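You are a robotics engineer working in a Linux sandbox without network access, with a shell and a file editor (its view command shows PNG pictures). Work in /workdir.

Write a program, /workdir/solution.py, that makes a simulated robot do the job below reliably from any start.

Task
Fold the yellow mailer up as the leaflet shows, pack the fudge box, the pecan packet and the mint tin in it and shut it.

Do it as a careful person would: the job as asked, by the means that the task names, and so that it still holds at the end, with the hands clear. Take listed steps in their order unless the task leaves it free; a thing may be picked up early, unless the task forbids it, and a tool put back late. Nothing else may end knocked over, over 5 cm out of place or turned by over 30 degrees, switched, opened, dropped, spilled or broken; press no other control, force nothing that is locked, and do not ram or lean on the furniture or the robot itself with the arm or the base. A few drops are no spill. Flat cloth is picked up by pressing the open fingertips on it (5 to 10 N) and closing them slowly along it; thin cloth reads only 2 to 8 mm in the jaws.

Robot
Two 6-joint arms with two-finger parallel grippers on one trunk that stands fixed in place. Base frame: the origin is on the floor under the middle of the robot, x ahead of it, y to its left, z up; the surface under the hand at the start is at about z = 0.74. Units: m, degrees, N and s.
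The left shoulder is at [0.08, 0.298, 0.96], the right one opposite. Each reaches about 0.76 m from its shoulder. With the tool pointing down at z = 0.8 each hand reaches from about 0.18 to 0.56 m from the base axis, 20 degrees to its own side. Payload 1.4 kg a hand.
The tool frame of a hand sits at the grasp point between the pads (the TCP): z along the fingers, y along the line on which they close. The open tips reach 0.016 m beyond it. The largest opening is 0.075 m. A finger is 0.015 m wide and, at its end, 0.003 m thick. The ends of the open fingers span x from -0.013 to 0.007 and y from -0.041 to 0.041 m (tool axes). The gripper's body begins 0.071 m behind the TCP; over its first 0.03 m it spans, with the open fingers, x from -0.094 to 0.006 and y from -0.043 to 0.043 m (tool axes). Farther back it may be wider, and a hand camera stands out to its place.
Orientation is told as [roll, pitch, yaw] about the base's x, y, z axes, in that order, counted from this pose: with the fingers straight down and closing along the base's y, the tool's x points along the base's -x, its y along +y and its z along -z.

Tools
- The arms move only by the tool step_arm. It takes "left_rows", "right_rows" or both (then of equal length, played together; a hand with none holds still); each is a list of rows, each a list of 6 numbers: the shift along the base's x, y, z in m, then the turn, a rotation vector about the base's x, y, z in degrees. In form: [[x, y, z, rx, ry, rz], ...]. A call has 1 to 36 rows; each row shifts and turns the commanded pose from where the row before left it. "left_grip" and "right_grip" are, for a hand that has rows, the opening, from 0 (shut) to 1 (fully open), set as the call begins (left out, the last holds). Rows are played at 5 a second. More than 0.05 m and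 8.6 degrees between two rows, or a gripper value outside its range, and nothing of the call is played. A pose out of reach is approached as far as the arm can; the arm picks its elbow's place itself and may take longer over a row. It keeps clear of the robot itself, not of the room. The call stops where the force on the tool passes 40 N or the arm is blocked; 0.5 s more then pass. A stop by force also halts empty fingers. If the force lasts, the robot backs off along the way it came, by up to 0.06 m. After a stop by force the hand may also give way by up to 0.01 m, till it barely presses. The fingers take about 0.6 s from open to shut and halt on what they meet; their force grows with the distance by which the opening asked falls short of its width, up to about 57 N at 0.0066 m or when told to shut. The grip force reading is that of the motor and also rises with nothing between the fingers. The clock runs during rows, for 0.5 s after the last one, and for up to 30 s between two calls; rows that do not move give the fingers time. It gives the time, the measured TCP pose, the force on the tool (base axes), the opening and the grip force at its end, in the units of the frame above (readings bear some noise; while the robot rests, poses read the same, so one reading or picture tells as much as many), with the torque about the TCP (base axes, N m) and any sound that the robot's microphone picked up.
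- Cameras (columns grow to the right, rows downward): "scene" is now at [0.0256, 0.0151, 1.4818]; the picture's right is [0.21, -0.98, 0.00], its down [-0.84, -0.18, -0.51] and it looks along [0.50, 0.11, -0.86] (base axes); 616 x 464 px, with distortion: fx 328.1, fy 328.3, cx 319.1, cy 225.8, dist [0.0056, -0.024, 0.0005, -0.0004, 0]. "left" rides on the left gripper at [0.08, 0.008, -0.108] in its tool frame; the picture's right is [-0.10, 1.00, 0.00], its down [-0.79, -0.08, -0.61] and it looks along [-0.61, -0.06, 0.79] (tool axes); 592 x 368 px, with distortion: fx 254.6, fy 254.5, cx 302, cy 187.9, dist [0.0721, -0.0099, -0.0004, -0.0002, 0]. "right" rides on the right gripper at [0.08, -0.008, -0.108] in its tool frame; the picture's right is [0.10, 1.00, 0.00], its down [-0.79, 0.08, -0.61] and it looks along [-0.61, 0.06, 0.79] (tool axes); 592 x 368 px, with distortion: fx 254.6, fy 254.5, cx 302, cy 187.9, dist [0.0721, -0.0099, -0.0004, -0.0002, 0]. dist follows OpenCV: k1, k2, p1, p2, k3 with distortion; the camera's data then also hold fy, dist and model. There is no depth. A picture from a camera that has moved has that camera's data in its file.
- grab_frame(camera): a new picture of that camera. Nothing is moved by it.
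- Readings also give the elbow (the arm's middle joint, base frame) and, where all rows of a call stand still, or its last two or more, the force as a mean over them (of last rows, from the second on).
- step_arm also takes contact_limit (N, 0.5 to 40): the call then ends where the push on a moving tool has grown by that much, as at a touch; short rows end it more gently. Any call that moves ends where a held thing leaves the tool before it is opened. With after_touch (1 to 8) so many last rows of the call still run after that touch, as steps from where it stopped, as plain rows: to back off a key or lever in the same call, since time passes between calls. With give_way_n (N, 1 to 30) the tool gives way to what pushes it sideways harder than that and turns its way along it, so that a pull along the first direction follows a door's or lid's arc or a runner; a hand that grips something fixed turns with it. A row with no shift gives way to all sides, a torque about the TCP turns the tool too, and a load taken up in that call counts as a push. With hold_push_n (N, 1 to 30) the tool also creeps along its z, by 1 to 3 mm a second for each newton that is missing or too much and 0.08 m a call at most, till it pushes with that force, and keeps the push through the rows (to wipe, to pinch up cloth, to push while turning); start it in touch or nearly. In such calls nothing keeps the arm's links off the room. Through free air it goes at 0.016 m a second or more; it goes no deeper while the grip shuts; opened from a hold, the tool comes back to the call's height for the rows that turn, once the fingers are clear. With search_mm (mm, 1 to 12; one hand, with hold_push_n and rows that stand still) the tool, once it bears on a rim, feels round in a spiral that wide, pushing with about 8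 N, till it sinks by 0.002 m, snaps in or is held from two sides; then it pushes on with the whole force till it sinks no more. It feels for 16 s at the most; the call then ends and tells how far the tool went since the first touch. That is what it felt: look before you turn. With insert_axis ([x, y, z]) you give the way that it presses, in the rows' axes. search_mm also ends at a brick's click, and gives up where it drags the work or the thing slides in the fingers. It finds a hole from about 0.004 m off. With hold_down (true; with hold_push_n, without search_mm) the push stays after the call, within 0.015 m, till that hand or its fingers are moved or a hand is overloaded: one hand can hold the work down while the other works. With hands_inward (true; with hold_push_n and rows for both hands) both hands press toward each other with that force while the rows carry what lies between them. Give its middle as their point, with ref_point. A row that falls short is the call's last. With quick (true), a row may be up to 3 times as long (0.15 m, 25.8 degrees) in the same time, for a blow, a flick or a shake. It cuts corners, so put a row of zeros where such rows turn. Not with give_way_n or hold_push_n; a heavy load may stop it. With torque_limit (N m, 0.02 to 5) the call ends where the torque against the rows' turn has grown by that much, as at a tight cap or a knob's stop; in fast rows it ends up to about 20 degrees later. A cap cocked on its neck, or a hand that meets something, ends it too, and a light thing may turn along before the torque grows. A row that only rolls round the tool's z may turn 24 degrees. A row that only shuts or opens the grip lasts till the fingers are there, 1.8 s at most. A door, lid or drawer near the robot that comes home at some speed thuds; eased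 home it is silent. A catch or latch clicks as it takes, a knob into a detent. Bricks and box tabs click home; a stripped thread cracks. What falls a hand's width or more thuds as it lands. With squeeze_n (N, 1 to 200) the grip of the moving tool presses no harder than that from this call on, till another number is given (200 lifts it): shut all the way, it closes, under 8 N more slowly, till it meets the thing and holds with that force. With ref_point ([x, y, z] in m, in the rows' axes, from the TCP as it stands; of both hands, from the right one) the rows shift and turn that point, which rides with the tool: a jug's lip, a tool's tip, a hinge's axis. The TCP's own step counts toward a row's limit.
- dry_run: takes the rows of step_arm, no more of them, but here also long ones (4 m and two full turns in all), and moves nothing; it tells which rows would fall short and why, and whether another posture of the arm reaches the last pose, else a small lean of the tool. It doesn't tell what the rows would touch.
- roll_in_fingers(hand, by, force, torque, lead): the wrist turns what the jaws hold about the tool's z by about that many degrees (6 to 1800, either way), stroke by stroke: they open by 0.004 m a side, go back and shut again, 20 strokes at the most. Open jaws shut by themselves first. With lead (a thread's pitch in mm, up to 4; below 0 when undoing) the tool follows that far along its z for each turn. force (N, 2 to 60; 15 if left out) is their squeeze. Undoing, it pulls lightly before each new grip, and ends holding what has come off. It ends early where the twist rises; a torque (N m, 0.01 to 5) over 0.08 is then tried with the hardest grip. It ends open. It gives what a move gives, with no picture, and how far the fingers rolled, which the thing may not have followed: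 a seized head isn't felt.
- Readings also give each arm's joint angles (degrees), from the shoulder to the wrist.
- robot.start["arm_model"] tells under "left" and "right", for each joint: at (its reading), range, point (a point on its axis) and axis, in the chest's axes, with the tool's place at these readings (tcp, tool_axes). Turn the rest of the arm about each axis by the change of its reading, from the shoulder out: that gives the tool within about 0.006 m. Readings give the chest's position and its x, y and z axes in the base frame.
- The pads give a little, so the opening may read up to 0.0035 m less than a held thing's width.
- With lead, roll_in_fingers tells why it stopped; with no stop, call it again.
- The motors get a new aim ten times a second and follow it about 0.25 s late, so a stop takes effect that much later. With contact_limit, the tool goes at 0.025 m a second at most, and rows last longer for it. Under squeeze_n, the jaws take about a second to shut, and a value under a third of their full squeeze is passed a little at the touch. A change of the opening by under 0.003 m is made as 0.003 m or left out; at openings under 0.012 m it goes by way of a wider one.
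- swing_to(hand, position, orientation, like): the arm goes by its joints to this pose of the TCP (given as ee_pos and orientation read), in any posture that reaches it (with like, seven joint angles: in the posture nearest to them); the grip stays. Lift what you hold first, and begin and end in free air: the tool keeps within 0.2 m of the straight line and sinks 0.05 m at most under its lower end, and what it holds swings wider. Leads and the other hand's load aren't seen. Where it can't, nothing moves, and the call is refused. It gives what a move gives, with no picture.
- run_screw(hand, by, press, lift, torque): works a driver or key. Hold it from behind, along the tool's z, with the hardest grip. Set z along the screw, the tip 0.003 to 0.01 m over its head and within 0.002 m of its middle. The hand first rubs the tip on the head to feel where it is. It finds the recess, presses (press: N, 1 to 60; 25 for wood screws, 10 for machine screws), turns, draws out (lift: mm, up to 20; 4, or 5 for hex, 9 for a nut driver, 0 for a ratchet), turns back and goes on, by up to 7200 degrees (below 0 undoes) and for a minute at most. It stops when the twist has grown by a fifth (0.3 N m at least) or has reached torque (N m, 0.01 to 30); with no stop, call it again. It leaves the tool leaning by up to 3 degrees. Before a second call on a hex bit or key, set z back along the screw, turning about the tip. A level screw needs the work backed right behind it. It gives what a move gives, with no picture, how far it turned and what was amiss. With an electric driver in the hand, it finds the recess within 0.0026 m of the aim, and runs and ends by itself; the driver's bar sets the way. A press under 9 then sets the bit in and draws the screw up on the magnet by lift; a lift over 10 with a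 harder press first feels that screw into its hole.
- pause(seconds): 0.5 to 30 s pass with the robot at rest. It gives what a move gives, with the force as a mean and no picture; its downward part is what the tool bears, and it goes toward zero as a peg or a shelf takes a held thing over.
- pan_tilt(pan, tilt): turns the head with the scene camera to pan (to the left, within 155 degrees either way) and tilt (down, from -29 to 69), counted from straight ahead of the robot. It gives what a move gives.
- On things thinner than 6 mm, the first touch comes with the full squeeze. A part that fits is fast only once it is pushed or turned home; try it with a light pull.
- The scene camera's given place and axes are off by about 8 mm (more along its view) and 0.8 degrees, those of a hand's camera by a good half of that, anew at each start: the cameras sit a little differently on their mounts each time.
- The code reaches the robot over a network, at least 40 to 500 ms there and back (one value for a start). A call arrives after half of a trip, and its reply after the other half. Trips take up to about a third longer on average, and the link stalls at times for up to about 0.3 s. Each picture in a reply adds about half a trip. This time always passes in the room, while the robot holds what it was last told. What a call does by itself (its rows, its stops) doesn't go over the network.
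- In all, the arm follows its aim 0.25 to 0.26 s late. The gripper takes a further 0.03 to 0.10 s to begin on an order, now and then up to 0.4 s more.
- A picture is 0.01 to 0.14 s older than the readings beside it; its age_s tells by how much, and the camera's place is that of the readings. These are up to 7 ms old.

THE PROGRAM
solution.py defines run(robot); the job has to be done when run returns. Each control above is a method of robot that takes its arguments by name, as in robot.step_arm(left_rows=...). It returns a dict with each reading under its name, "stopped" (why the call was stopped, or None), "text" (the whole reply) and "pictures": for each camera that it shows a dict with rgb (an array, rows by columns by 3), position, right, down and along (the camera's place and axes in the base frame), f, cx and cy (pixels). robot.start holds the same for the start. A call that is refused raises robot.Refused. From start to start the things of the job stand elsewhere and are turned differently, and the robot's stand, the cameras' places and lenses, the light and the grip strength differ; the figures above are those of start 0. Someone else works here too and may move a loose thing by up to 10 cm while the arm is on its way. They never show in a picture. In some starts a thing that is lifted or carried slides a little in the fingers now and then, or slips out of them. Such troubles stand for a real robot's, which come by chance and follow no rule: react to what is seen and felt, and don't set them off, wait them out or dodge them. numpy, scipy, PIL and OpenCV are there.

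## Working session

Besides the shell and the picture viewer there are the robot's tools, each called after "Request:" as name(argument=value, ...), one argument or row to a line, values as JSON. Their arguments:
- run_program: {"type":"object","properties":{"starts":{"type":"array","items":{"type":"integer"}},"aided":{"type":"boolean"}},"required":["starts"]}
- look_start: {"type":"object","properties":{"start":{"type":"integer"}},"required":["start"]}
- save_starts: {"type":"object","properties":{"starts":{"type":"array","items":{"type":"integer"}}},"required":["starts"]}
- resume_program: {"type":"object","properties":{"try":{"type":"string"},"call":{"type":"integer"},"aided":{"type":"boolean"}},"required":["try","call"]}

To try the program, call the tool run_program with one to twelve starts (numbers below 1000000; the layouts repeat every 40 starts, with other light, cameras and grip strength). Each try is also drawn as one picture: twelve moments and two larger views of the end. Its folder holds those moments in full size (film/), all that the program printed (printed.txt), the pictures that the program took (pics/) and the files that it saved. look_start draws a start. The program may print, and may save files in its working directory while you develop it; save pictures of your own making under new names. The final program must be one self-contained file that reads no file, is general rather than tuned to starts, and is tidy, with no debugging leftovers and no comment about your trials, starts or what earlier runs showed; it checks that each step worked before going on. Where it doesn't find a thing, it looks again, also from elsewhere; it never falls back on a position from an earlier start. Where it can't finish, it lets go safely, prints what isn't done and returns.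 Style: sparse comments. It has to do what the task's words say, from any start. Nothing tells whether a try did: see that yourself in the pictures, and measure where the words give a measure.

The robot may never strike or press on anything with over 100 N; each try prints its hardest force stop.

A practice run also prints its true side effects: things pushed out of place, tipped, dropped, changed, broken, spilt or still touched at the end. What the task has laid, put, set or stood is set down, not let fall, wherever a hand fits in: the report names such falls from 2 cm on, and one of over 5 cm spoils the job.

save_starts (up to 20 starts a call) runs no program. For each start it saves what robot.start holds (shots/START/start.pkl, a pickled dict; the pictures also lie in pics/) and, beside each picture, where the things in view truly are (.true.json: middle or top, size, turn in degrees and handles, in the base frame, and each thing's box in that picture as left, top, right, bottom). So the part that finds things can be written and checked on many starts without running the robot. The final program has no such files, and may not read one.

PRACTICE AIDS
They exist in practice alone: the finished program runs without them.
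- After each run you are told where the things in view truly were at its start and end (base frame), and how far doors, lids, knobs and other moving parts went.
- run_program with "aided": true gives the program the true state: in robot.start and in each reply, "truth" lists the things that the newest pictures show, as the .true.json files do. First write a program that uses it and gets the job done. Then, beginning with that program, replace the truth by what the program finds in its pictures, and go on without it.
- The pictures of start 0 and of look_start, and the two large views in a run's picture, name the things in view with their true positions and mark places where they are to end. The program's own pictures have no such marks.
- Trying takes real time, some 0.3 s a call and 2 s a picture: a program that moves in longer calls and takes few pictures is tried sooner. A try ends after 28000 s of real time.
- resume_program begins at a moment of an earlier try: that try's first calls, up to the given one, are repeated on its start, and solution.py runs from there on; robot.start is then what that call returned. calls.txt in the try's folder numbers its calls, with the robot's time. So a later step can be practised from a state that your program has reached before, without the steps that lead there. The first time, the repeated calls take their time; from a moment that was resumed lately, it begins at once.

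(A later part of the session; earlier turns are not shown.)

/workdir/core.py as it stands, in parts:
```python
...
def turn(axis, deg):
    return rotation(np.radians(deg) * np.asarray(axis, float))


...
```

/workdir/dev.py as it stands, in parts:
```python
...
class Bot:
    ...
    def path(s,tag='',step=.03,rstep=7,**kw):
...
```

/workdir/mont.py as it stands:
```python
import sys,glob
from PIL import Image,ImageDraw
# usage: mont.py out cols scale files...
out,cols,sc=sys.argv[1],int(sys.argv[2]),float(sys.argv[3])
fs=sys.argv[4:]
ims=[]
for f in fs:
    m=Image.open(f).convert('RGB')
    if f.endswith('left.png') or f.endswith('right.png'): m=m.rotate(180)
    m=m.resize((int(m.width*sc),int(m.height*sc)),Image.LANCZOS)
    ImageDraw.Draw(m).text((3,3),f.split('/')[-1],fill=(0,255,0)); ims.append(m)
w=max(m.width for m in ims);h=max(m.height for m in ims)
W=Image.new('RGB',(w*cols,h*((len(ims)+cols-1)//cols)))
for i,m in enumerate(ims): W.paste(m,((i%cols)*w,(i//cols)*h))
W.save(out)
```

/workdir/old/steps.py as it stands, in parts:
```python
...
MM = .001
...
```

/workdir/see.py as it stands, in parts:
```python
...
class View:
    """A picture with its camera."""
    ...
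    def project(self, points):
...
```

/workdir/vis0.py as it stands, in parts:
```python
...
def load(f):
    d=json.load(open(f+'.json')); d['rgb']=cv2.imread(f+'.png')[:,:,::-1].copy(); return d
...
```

```bash
cd /workdir; python3 - <<'E'
import pickle,json
t=json.load(open('shots/0/pics/000_scene.true.json'))
t=t if isinstance(t,list) else t.get('things',t)
for x in t:
    if not x['name'].startswith('yellow mailer '): print(x)
print([x for x in t if x['name'].startswith('yellow mailer ')][:2])
E
for r in 034_start3 065_start0 069_start0 070_start0; do echo "--- $r"; grep -n "def run" -A22 runs/$r/solution.py; done; cat tmp/items.py; cat runs/034_start3/printed.txt | cut -c1-220 | tail -30
```

```text
{'name': 'yellow mailer', 'centre': [0.4, 0.108, 0.741], 'size': [0.186, 0.108, 0.003], 'yaw': -89.0, 'tilt': 0, 'foot_top_z': [0.74, 0.743], 'box': [270, 222, 344, 272]}
{'name': 'fudge box', 'centre': [0.301, 0.407, 0.749], 'size': [0.085, 0.048, 0.018], 'yaw': -158.0, 'tilt': 0, 'foot_top_z': [0.74, 0.758], 'box': [172, 239, 195, 275]}
{'name': 'pecan packet', 'centre': [0.553, 0.327, 0.748], 'size': [0.075, 0.05, 0.017], 'yaw': -106.0, 'tilt': 0, 'foot_top_z': [0.74, 0.757], 'box': [237, 172, 264, 197]}
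{'name': 'mint tin', 'centre': [0.438, -0.321, 0.748], 'size': [0.07, 0.044, 0.017], 'yaw': 178.0, 'tilt': 0, 'foot_top_z': [0.74, 0.757], 'box': [473, 250, 494, 280]}
[{'name': 'yellow mailer inside', 'top': [0.404, 0.108, 0.743], 'size': [0.142, 0.081], 'yaw': -89.0}, {'name': 'yellow mailer right front ear', 'centre': [0.317, -0.007, 0.741], 'handles': [[0.321, -0.025, 0.741]], 'moves': 'turns', 'axis': [-1.0, -0.02, 0.0], 'pivot': [0.314, 0.017, 0.741], 'now': -0.0, 'shut_open': [90.0, 0.0], 'box': [338, 273, 362, 298]}]
--- 034_start3
6:def run(robot):
7-    b=B(robot); b.dinit(); rng=np.random.default_rng(1)
8-    b.away()
9-    for i in range(14):
10-        T={}
11-        for h in HANDS:
12-            s=-SIGN[h]
13-            while True:
14-                p=np.array([rng.uniform(.27,.52),s*rng.uniform(.13,.3),rng.uniform(.85,.92)]); R=hand_axes(slope(rng.uniform(40,90),s*rng.uniform(60,200)),slope(0,s*rng.uniform(100,220)))
15-                try: T[h]=b.swing(h,p,R); break
16-                except OutOfReach: pass
17-        b.play(T,rng.integers(0,3))
18-        for j in range(4):
19-            try: b.play({h:b.trace(h,[(b.arm[h].place()[0]+rng.normal(size=3)*[.003,.01,.003,.02][j],turn(unit(rng.normal(size=3)),[1,4,1,8][j])@b.arm[h].place()[1])],[.004,.01,.02,.02][j]) for h in HANDS},j%2)
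20-            except OutOfReach: pass
21-        if i%4==0: b.call('pause',seconds=2)
--- 065_start0
6:def run(robot):
7-    b=B(robot); b.dinit(('062',231)); k='left'; h='right'
8-    b.side_way(h, (77, 32, 95), (80, 20, 96), (86,19,96), step=.006, hold=1); b.say('low',h)
9-    b.move(h, (None,), grip=0, squeeze_n=24, hold=8); b.say('squeezed', h)
10-    b.press(h,11); b.say('p',h)
11-    width=b.width(h)
12-    for more in (.002, .005):
13-        b.move(h, (None,), grip=(width + more) / .075, squeeze_n=200, hold=4)
14-        b.say('eased', h)
15-    b.move(h, (None,None,0*Z), grip=.4, hold=1)
16-    b.side_way(h, (88, 110), step=.03); b.say('up',h)
17-    b.seat(h); b.release(k,.035,.06); b.away(); b.locate(); b.say('end')
--- 069_start0
54:def run(robot):
55-    b=B(robot); b.dinit(('067',309))
56-    b.hold_side(LEFT); b.press(LEFT,0)
57-    g=b.side_pose(LEFT,90,48); g=b.R.T@(g[0]-b.t),b.R.T@g[1]
58-    b.carry(LEFT,lambda:g,[b.lay(),(.43,0,0)]); b.release(LEFT,.03,.06); b.away(); b.locate(); b.say('moved')
59-    b.wings(); b.tuck()
--- 070_start0
44:def run(robot):
45-    b=B(robot); b.dinit(('069',320))
46-    b.say('moved')
47-    b.wings()
import sys; sys.path.insert(0,'/workdir')
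from dbg import *
from steps import *
import json
def grasp(c,yaw,lean,cam):
    a=cam*slope(0,yaw); back=Z*cos(lean)+a*sin(lean)
    return np.array([c[0],c[1],TABLE+.004+.0065*abs(sin(lean))])-a*.005*np.tan(np.radians(lean)),hand_axes(back,a)
for s in range(40):
    st=pickle.load(open(f'shots/{s}/start.pkl','rb')); A={h:Arm(st,h) for h in HANDS}
    T={}
    for f in glob.glob(f'shots/{s}/pics/*.true.json'):
        for t in json.load(open(f))['things']: T[t['name']]=t
    o=f'{s:2d} '
    for n in ('fudge box','pecan packet','mint tin'):
        if n not in T: o+=' | ?'; continue
        t=T[n]; h=LEFT if t['centre'][1]>0 else RIGHT
        best=None
        for lean in (0,10,20,-15,30,40,-30,50,60):
            for cam in (1,-1):
                p,R=grasp(t['centre'],t['yaw'],lean,cam)
                m=A[h].margin([(p,R),(p-.06*R[:,2],R)])
                if m>4 and best is None: best=(lean,int(m))
        c=np.array(t['centre'])
        o+=f" | {c[0]:.2f},{c[1]:.2f} d{np.hypot(c[0]-.38,c[1]):.2f} {best}"
    print(o, [T[n]['size'] for n in ('fudge box','pecan packet','mint tin') if n in T] if s<2 else '')
  <68> right hand out of reach, approached as far as the arm can: row 2 (row 2: the arm would meet the robot's body; short by 0.016 m and 3.0 degrees)
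```

```bash
cd /workdir; for r in 042 044 047 055 061 064; do echo "--- $r"; grep -n "def run" -A14 runs/${r}_start0/solution.py | cut -c1-260; done; cat runs/084_start0/printed.txt | cut -c1-250
```

```text
--- 042
6:def run(robot):
7-    b=B(robot); b.dinit(('023',25)); b.setgauge(); b.leaflet=.70; b.locate()
8-    b.let_go(b.raise_wall('front'))
9-    h=b.raise_wall('back'); b.locate()
10-    k=OTHER[h]
11-    b.carry(h,lambda a:EARS[h,'back'].grip(0,a),[(*b.lay(),75),(*b.lay(),76)],6); b.locate(); b.say('held',h)
12-    b.span(k,b.span_place(LINERS[k],-1,8),LINERS[k].length); b.locate()
13-    b.sweep(k,'back'); b.locate()
14-    b.sweep(k,'front'); b.locate()
--- 044
6:def run(robot):
7-    b=B(robot); b.dinit(('042',89)); h='right'
8-    k=OTHER[h]
9-    b.let_go(h)
10-    b.hold_front(h)
11-    b.span(k,b.span_place(LINERS[k],-1,8),LINERS[k].length); b.locate()
12-    b.sweep(k,'back'); b.locate(); b.say('')
13-    b.sweep(k,'front'); b.locate(); b.say('')
14-    b.roll(k)
--- 047
6:def run(robot):
7-    b=B(robot); b.dinit(('044',128))
8-    h,k='left','right'
9-    b.let_go(k); b.hold_front(h)
10-    b.span(k,b.span_place(LINERS[k],-1,8),LINERS[k].length); b.locate()
11-    b.sweep(k,'back'); b.locate(); b.say('')
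12-    b.sweep(k,'front'); b.locate(); b.say('')
13-    b.roll(k); b.release(h,.04); b.locate(); b.say('')
14-    b.brace(h); b.look(h)
15-    b.lock(k); b.locate(); b.say('',k); b.look(k); b.look(h)
--- 055
6:def run(robot):
7-    b=B(robot); b.dinit(('047',163)); k='left'; h='right'
8-    b.stand(h); b.press(h,8)
9-    b.release(k,.04); b.locate(); b.say('',h)
10-    b.right_back(k)
11-    b.move(h,(None,None,b.vector(h,-4,0,-11)),hold=2); b.say('brake',h)
12-    b.release(k,.04); b.locate(); b.say('',h)
13-    b.roll(k); b.lock(k); b.locate(); b.look(k)
14-    b.move(k,(None,),grip=.5,hold=4); b.say('opened',k)
15-    b.move(k,b.side_pose(k,90,120)); b.locate(); b.say('up',k); b.look(k)
--- 061
6:def run(robot):
7-    b=B(robot); b.dinit(('060',208)); k='left'; h='right'
8-    R=b.axes(k,90,0,(1,0,0))
9-    b.hover(k,b.point(k,88,-12,72),R,.02,.03*Z); b.say('over',k)
10-    b.move(k,(b.point(k,88,-12,70),),step=.01,hold=1); b.say('on',k)
11-    for f in (6,12,18,26):
12-        b.press(k,f); b.say(f'p{f}',k)
13-    b.look(k)
14-    b.press(k,0); b.say('0',k)
15-    b.move(k,(b.point(k,88,-12,120),)); b.locate(); b.say('up',k); b.look(k)
--- 064
6:def run(robot):
7-    b=B(robot); b.dinit(('063',234)); k='left'; h='right'
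8-    b.move(h,(None,),grip=0,squeeze_n=10,hold=6); b.say('s10',h)
9-    for f in (8,14,20,26):
10-        b.press(h,f); b.say(f'p{f}',h)
11-    width=b.width(h)
12-    for more in (.002, .005, .008):
13-        b.move(h, (None,), grip=(width + more) / .075, squeeze_n=200, hold=2)
14-        b.say('eased', h)
[355] before r[-3 -128 84] e[-4 3 4] F[0 1 1] w0.0/42  | M[0.423, -0.008, 0.741] y-89 t0 F=91 B=91 lo=89.6 lt=86.6 li=92.8 ro=89.6 rt=87.3 ri=92.1 L=66 rw=89 T=23 
[356] braced l[17 75 6] e[5 7 -3] F[-2 -1 19] w0.0/41  | M[0.423, -0.008, 0.741] y-89 t0 F=91 B=91 lo=89.6 lt=86.6 li=92.8 ro=89.6 rt=87.3 ri=92.1 L=66 rw=89 T=23 
[357] edge l[17 75 6] e[5 7 -3] F[-2 0 18] w0.0/42 r[-5 -109 80] e[-2 7 4] F[1 -4 1] w0.0/42  | M[0.423, -0.008, 0.741] y-89 t0 F=91 B=91 lo=89.6 lt=86.6 li=92.8 ro=89.6 rt=87.3 ri=92.1 L=65 rw=89 T=33 
[358] edge l[17 75 6] e[5 7 -3] F[-2 1 19] w0.0/42 r[-5 -102 62] e[-2 12 6] F[1 -7 1] w0.0/42  | M[0.423, -0.008, 0.741] y-88 t0 F=91 B=91 lo=89.6 lt=86.6 li=92.8 ro=89.6 rt=87.3 ri=92.1 L=65 rw=89 T=53 
[359] edge l[17 75 6] e[5 7 -3] F[-2 1 19] w0.0/42 r[-3 -74 57] e[-4 -2 0] F[2 -5 1] w0.0/43  | M[0.424, -0.009, 0.741] y-87 t0 F=91 B=91 lo=89.6 lt=86.6 li=92.8 ro=89.6 rt=87.3 ri=92.1 L=55 rw=88 T=90 
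[360] edge l[17 75 6] e[5 7 -3] F[-1 1 20] w0.0/42 r[-3 -67 54] e[-4 -1 2] F[0 -5 -1] w0.0/42  | M[0.424, -0.009, 0.741] y-87 t0 F=91 B=91 lo=89.6 lt=86.6 li=92.8 ro=89.6 rt=87.3 ri=92.1 L=54 rw=88 T=98 
[361] back r[-6 -75 131] e[-1 -1 -1] F[1 -2 0] w0.0/43  | M[0.423, -0.009, 0.741] y-87 t0 F=91 B=91 lo=89.6 lt=86.6 li=92.8 ro=89.6 rt=87.3 ri=92.1 L=55 rw=88 T=50 
[362] face l[17 75 6] e[5 7 -3] F[-1 1 19] w0.0/41 r[-4 -67 96] e[-3 6 4] F[0 -3 2] w0.0/42  | M[0.423, -0.009, 0.741] y-87 t0 F=91 B=91 lo=89.6 lt=86.6 li=92.8 ro=89.6 rt=87.3 ri=92.1 L=58 rw=88 T=75 
[363] face l[17 75 6] e[5 7 -3] F[0 1 20] w0.0/42 r[-6 -49 94] e[-1 5 1] F[1 -6 2] w0.0/42  | M[0.424, -0.009, 0.741] y-87 t0 F=91 B=91 lo=89.6 lt=86.6 li=92.8 ro=89.6 rt=87.3 ri=92.1 L=56 rw=88 T=105 
[364] face l[17 75 6] e[5 7 -3] F[-2 0 20] w0.0/42 r[0 -49 78] e[-7 2 6] F[0 -3 2] w0.0/42  | M[0.424, -0.009, 0.741] y-87 t0 F=91 B=91 lo=89.6 lt=86.6 li=92.8 ro=89.6 rt=87.3 ri=92.1 L=56 rw=88 T=112 
[365] face l[17 75 6] e[5 7 -3] F[-1 1 18] w0.0/41 r[0 -54 65] e[-7 3 4] F[2 -7 7] w0.0/43  | M[0.424, -0.009, 0.741] y-87 t0 F=90 B=91 lo=89.6 lt=86.6 li=92.8 ro=89.6 rt=87.3 ri=92.1 L=63 rw=88 T=106 
[366] back r[-8 -68 132] e[1 -2 -2] F[0 0 -1] w0.0/43  | M[0.423, -0.009, 0.741] y-87 t0 F=90 B=91 lo=89.6 lt=86.6 li=92.8 ro=89.6 rt=87.3 ri=92.1 L=63 rw=88 T=106 
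[367] shut l[17 76 5] e[5 6 -2] F[-1 0 19] w0.0/42 r[2 -42 65] e[-9 8 5] F[8 -5 22] w0.0/43  | M[0.424, -0.009, 0.741] y-87 t0 F=89 B=91 lo=89.6 lt=86.6 li=92.8 ro=89.6 rt=87.3 ri=92.1 L=92 rw=89 T=88 
[368] lifted r[-4 -33 147] e[6 -9 -12] F[0 1 0] w0.0/43  | M[0.424, -0.009, 0.741] y-87 t0 F=89 B=91 lo=89.6 lt=86.6 li=92.8 ro=89.6 rt=87.3 ri=92.1 L=92 rw=89 T=88 
[372] end  | M[0.422, -0.009, 0.741] y-87 t0 
```

```bash
cd /workdir; python3 tmp/items.py; python3 - <<'E'
import json,glob
for s in range(40):
    T={}
    for f in glob.glob(f'/workdir/shots/{s}/pics/*.true.json'):
        for t in json.load(open(f))['things']: T[t['name']]=t
    m=T.get('yellow mailer'); 
    print(s,m and (m['centre'][:2],m['yaw']+90),[(n,t['centre'],t['yaw']) for n,t in T.items() if not n.startswith(('yellow mailer','fudge','pecan','mint'))])
E
```

```text
 0  | 0.30,0.41 d0.41 (0, 33) | 0.55,0.33 d0.37 (0, 15) | 0.44,-0.32 d0.33 (0, 35) [[0.085, 0.048, 0.018], [0.075, 0.05, 0.017], [0.07, 0.044, 0.017]]
 1  | 0.48,0.36 d0.37 (0, 32) | 0.35,0.25 d0.25 (0, 46) | 0.36,-0.25 d0.25 (0, 45) [[0.085, 0.048, 0.018], [0.075, 0.05, 0.017], [0.07, 0.044, 0.017]]
 2  | 0.26,0.34 d0.36 (0, 12) | 0.43,0.34 d0.35 (0, 36) | 0.36,-0.33 d0.33 (0, 41) 
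 3  | 0.45,0.35 d0.36 (0, 34) | 0.50,0.26 d0.28 (0, 23) | 0.44,-0.38 d0.38 (0, 34) 
 4  | 0.49,0.41 d0.43 (0, 26) | 0.48,0.26 d0.28 (0, 30) | 0.24,-0.21 d0.25 (0, 10) 
 5  | 0.29,0.20 d0.22 (0, 30) | 0.49,0.24 d0.26 (0, 29) | 0.58,-0.30 d0.37 (10, 13) 
 6  | 0.41,0.23 d0.23 (0, 39) | 0.58,0.24 d0.31 (10, 12) | 0.41,-0.38 d0.38 (0, 13) 
 7  | 0.37,0.27 d0.27 (0, 29) | 0.55,0.30 d0.35 (0, 9) | 0.49,-0.36 d0.38 (0, 28) 
 8  | 0.24,0.45 d0.47 (0, 13) | 0.56,0.25 d0.31 (0, 17) | 0.24,-0.26 d0.29 (10, 5) 
 9  | 0.39,0.45 d0.45 (0, 38) | 0.49,0.43 d0.44 (0, 26) | 0.27,-0.33 d0.35 (0, 13) 
10  | 0.64,0.37 d0.45 None | 0.54,0.28 d0.32 (0, 17) | 0.46,-0.33 d0.34 (0, 32) 
11  | 0.25,0.01 d0.13 (10, 4) | 0.23,0.19 d0.24 (0, 7) | 0.20,-0.49 d0.52 None 
12  | 0.39,0.23 d0.23 (0, 41) | 0.51,0.28 d0.31 (0, 27) | 0.41,-0.34 d0.34 (0, 39) 
13  | 0.47,0.33 d0.34 (0, 29) | 0.59,0.28 d0.35 (0, 12) | 0.45,-0.35 d0.36 (0, 36) 
14  | 0.29,0.32 d0.34 (0, 20) | 0.51,0.13 d0.18 (0, 14) | 0.49,-0.42 d0.43 (0, 17) 
15  | 0.44,0.40 d0.41 (0, 34) | 0.60,0.31 d0.38 None | 0.41,-0.19 d0.19 (0, 37) 
16  | 0.36,0.52 d0.52 (0, 36) | 0.30,0.36 d0.36 (0, 6) | 0.47,-0.20 d0.22 (0, 32) 
17  | 0.29,0.40 d0.41 (0, 29) | 0.48,0.46 d0.47 (0, 24) | 0.34,-0.25 d0.26 (0, 44) 
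18  | 0.38,0.44 d0.44 (0, 40) | 0.55,0.35 d0.38 (10, 32) | 0.40,-0.34 d0.35 (0, 43) 
19  | 0.41,0.37 d0.37 (0, 41) | 0.34,0.26 d0.26 (0, 44) | 0.40,-0.38 d0.38 (0, 41) 
20  | 0.41,0.48 d0.48 (0, 32) | 0.28,0.36 d0.38 (0, 11) | 0.38,-0.24 d0.24 (0, 44) 
21  | 0.41,0.41 d0.41 (0, 28) | 0.61,0.30 d0.38 (20, 15) | 0.50,-0.31 d0.33 (0, 4) 
22  | 0.35,0.49 d0.49 (0, 41) | 0.47,0.37 d0.38 (0, 28) | 0.27,-0.12 d0.16 (0, 22) 
23  | 0.31,0.37 d0.37 (0, 34) | 0.57,0.28 d0.34 (10, 20) | 0.41,-0.32 d0.32 (0, 40) 
24  | 0.47,0.29 d0.31 (0, 32) | 0.61,0.17 d0.29 None | 0.42,-0.29 d0.29 (0, 38) 
25  | 0.58,0.35 d0.40 (0, 10) | 0.71,0.11 d0.35 None | 0.70,-0.29 d0.44 (60, 18) 
26  | 0.36,0.38 d0.38 (0, 46) | 0.60,0.28 d0.36 (20, 35) | 0.53,-0.31 d0.34 (0, 18) 
27  | 0.39,0.16 d0.16 (0, 8) | 0.60,0.14 d0.26 (20, 19) | 0.29,-0.34 d0.35 (0, 25) 
28  | 0.41,0.36 d0.36 (0, 29) | 0.52,0.40 d0.43 (0, 14) | 0.58,-0.21 d0.29 (10, 13) 
29  | 0.52,0.06 d0.15 (10, 20) | 0.36,0.13 d0.13 (0, 29) | 0.51,-0.32 d0.34 (0, 21) 
30  | 0.45,0.15 d0.17 (0, 29) | 0.26,0.24 d0.27 (0, 11) | 0.35,-0.37 d0.37 (0, 45) 
31  | 0.39,0.36 d0.37 (0, 43) | 0.53,0.25 d0.29 (0, 15) | 0.29,-0.43 d0.44 (0, 29) 
32  | 0.26,0.37 d0.39 (0, 14) | 0.26,0.21 d0.25 (0, 17) | 0.23,-0.30 d0.34 (-30, 5) 
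33  | 0.31,0.32 d0.33 (0, 31) | 0.53,0.14 d0.20 (0, 15) | 0.34,-0.32 d0.32 (0, 40) 
34  | 0.29,0.29 d0.30 (0, 21) | 0.57,0.19 d0.27 (10, 7) | 0.36,-0.34 d0.34 (0, 45) 
35  | 0.64,0.26 d0.37 (40, 7) | 0.55,0.29 d0.33 (0, 22) | 0.58,-0.12 d0.23 (20, 29) 
36  | 0.38,0.33 d0.33 (0, 44) | 0.33,0.17 d0.18 (0, 34) | 0.31,-0.34 d0.35 (0, 20) 
37  | 0.31,0.22 d0.23 (0, 34) | 0.46,0.27 d0.28 (0, 11) | 0.28,-0.33 d0.34 (0, 19) 
38  | 0.29,0.33 d0.35 (0, 22) | 0.43,0.23 d0.23 (0, 35) | 0.28,-0.39 d0.40 (0, 23) 
39  | 0.30,0.30 d0.32 (0, 26) | 0.19,0.21 d0.28 None | 0.26,-0.20 d0.24 (0, 18) 
0 ([0.4, 0.108], 1.0) []
1 ([0.518, -0.126], 156.0) []
2 ([0.411, 0.076], -70.0) []
3 ([0.41, -0.002], 8.0) []
4 ([0.398, 0.005], -77.0) []
5 ([0.342, -0.091], 1.0) []
6 ([0.335, 0.0], 4.0) []
7 ([0.437, -0.131], 49.0) []
8 ([0.411, 0.033], 264.0) []
9 ([0.394, 0.171], -56.0) []
10 ([0.457, 0.037], 7.0) []
11 ([0.362, -0.248], 60.0) []
12 ([0.456, -0.019], 205.0) []
13 ([0.433, -0.024], 13.0) []
14 ([0.306, -0.138], -10.0) []
15 ([0.391, 0.081], -19.0) []
16 ([0.435, 0.135], -16.0) []
17 ([0.423, 0.134], 145.0) []
18 ([0.327, -0.004], -29.0) []
19 ([0.54, -0.058], 209.0) []
20 ([0.458, 0.163], -71.0) []
21 ([0.441, 0.031], -15.0) []
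22 ([0.468, 0.041], 163.0) []
23 ([0.434, 0.005], -4.0) []
24 ([0.348, -0.051], -14.0) []
25 ([0.452, -0.044], -26.0) [('yellow peg', [0.435, 0.88, 0.748], 8.0)]
26 ([0.459, 0.011], 9.0) []
27 ([0.482, -0.096], 181.0) []
28 ([0.444, 0.045], -9.0) []
29 ([0.292, -0.153], 17.0) []
30 ([0.373, -0.152], 27.0) []
31 ([0.411, -0.088], 56.0) []
32 ([0.394, -0.039], 267.0) []
33 ([0.292, 0.032], -32.0) []
34 ([0.385, -0.069], -29.0) []
35 ([0.41, 0.08], 2.0) []
36 ([0.455, -0.163], 69.0) []
37 ([0.409, -0.063], 54.0) []
38 ([0.425, -0.032], 248.0) []
39 ([0.47, 0.007], 176.0) []
```

```bash
cd /workdir; python3 mont.py tmp/m.png 3 1 shots/{25,11,39,32,24,10}/pics/000_scene.png; ls runs/067_start0/p*pkl; python3 - <<'E'
import pickle,cv2,numpy as np,glob
fs=sorted(glob.glob('/workdir/runs/067_start0/p*_left.pkl')+glob.glob('/workdir/runs/067_start0/p*_right.pkl'))
ims=[pickle.load(open(f,'rb'))['rgb'][::-1,::-1,::-1] for f in fs]
while len(ims)%3: ims.append(0*ims[0])
cv2.imwrite('/workdir/tmp/c.png',np.vstack([np.hstack(ims[i:i+3]) for i in range(0,len(ims),3)]))
E
```

```text
runs/067_start0/p247_scene.pkl
runs/067_start0/p250_left.pkl
runs/067_start0/p259_scene.pkl
runs/067_start0/p262_left.pkl
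runs/067_start0/p269_left.pkl
runs/067_start0/p274_scene.pkl
runs/067_start0/p275_scene.pkl
runs/067_start0/p276_scene.pkl
runs/067_start0/p279_left.pkl
runs/067_start0/p286_left.pkl
runs/067_start0/p291_scene.pkl
runs/067_start0/p292_scene.pkl
runs/067_start0/p293_scene.pkl
runs/067_start0/p296_right.pkl
runs/067_start0/p303_right.pkl
runs/067_start0/p308_scene.pkl
runs/067_start0/p309_scene.pkl
```

View /workdir/tmp/m.png

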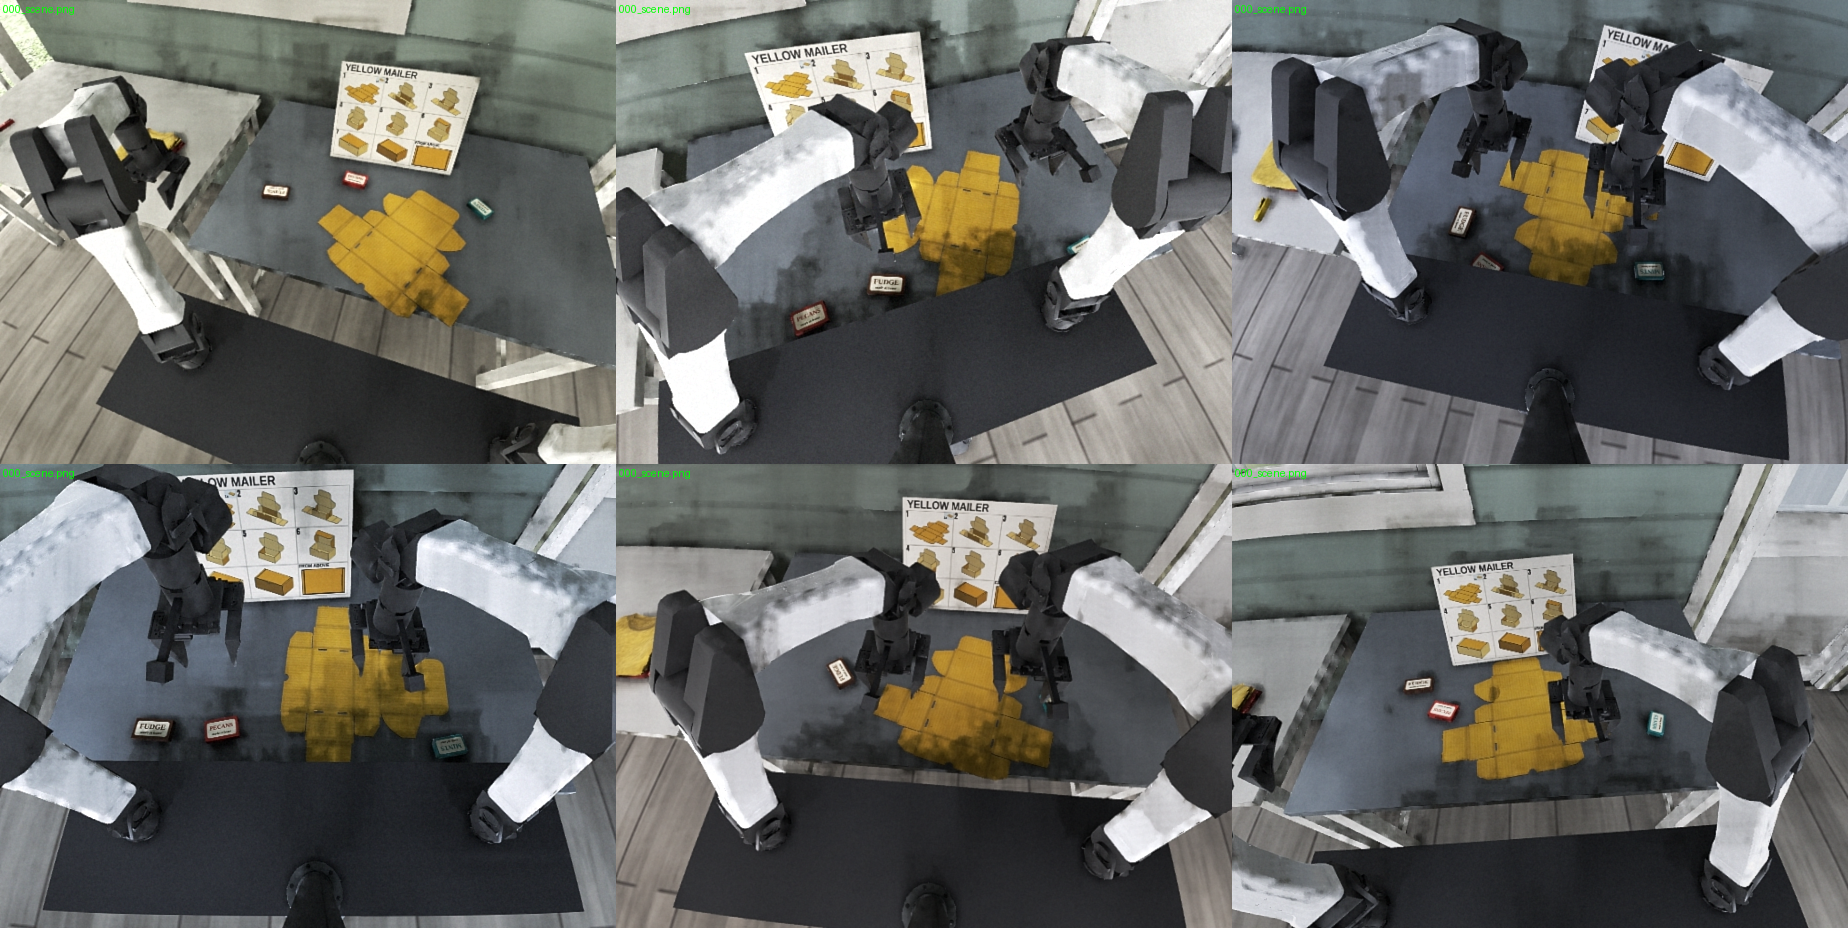

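View /workdir/tmp/c.png

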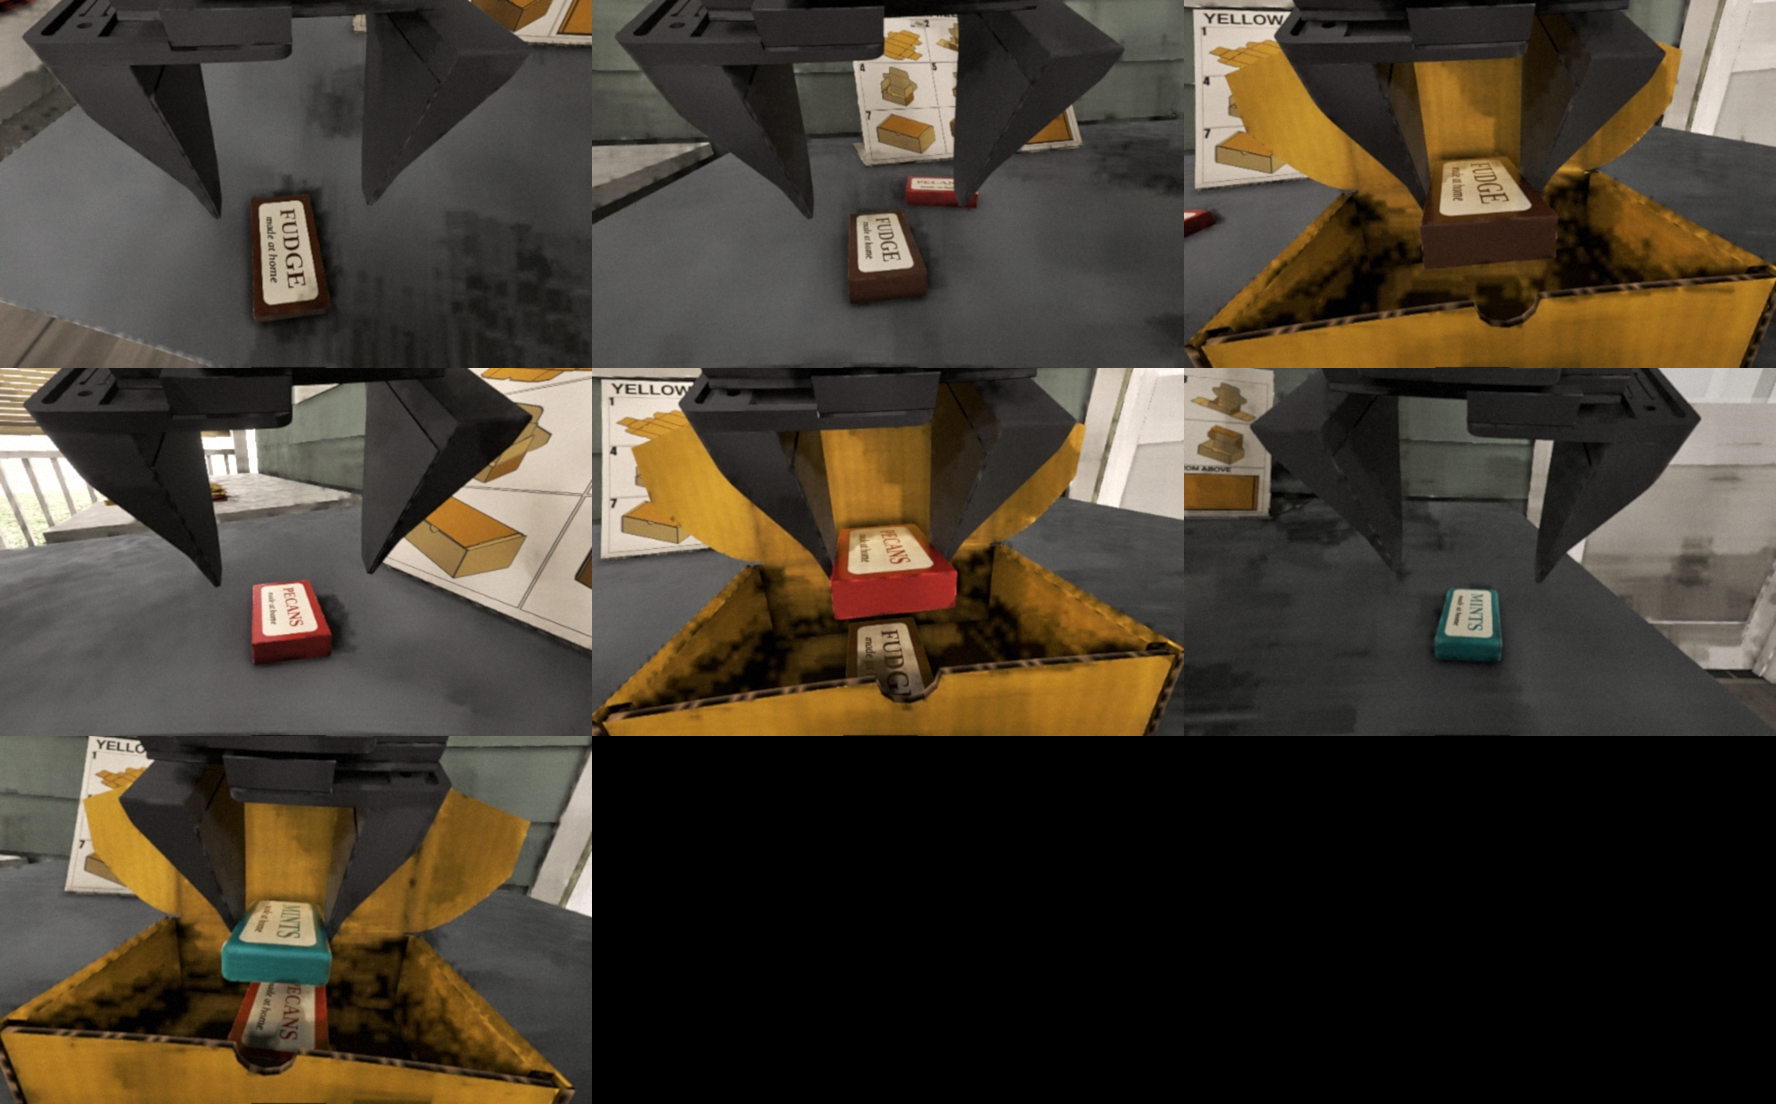

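```bash
cd /workdir; cat > tmp/lab.py <<'E'
import sys; sys.path.insert(0,'/workdir')
from dbg import *
from steps import *
import json
rows=[];acc={}
for s in range(40):
    st=pickle.load(open(f'shots/{s}/start.pkl','rb'))
    for cam in ('left','right','scene'):
        v=View(st['pictures'][cam])
        for t in json.load(open(f'shots/{s}/pics/000_{cam}.true.json'))['things']:
            if t['name'] in('fudge box','pecan packet','mint tin'):
                u,w=np.meshgrid(np.arange(-60,60,1.),np.arange(-45,45,1.))
                P=np.r_[t['centre'][:2],.7575]+MM*np.stack([u,-w,0*u],-1)@turn(Z,t['yaw']).T
                px=v.project(P); im=cv2.remap(v.rgb,np.float32(px[...,0]),np.float32(px[...,1]),cv2.INTER_LINEAR)
                acc.setdefault(t['name'],[]).append((cam,im))
out=[]
for n,l in acc.items():
    l=[i for c,i in l if c!='scene'][:14]+[i for c,i in l if c=='scene'][:28]
    l+=[0*l[0]]*(42-len(l))
    out.append(np.vstack([np.hstack(l[k:k+14]) for k in (0,14,28)]))
cv2.imwrite('tmp/c.png',np.vstack(out)[...,::-1])
E
python3 tmp/lab.py
```

```text
(no output)
```

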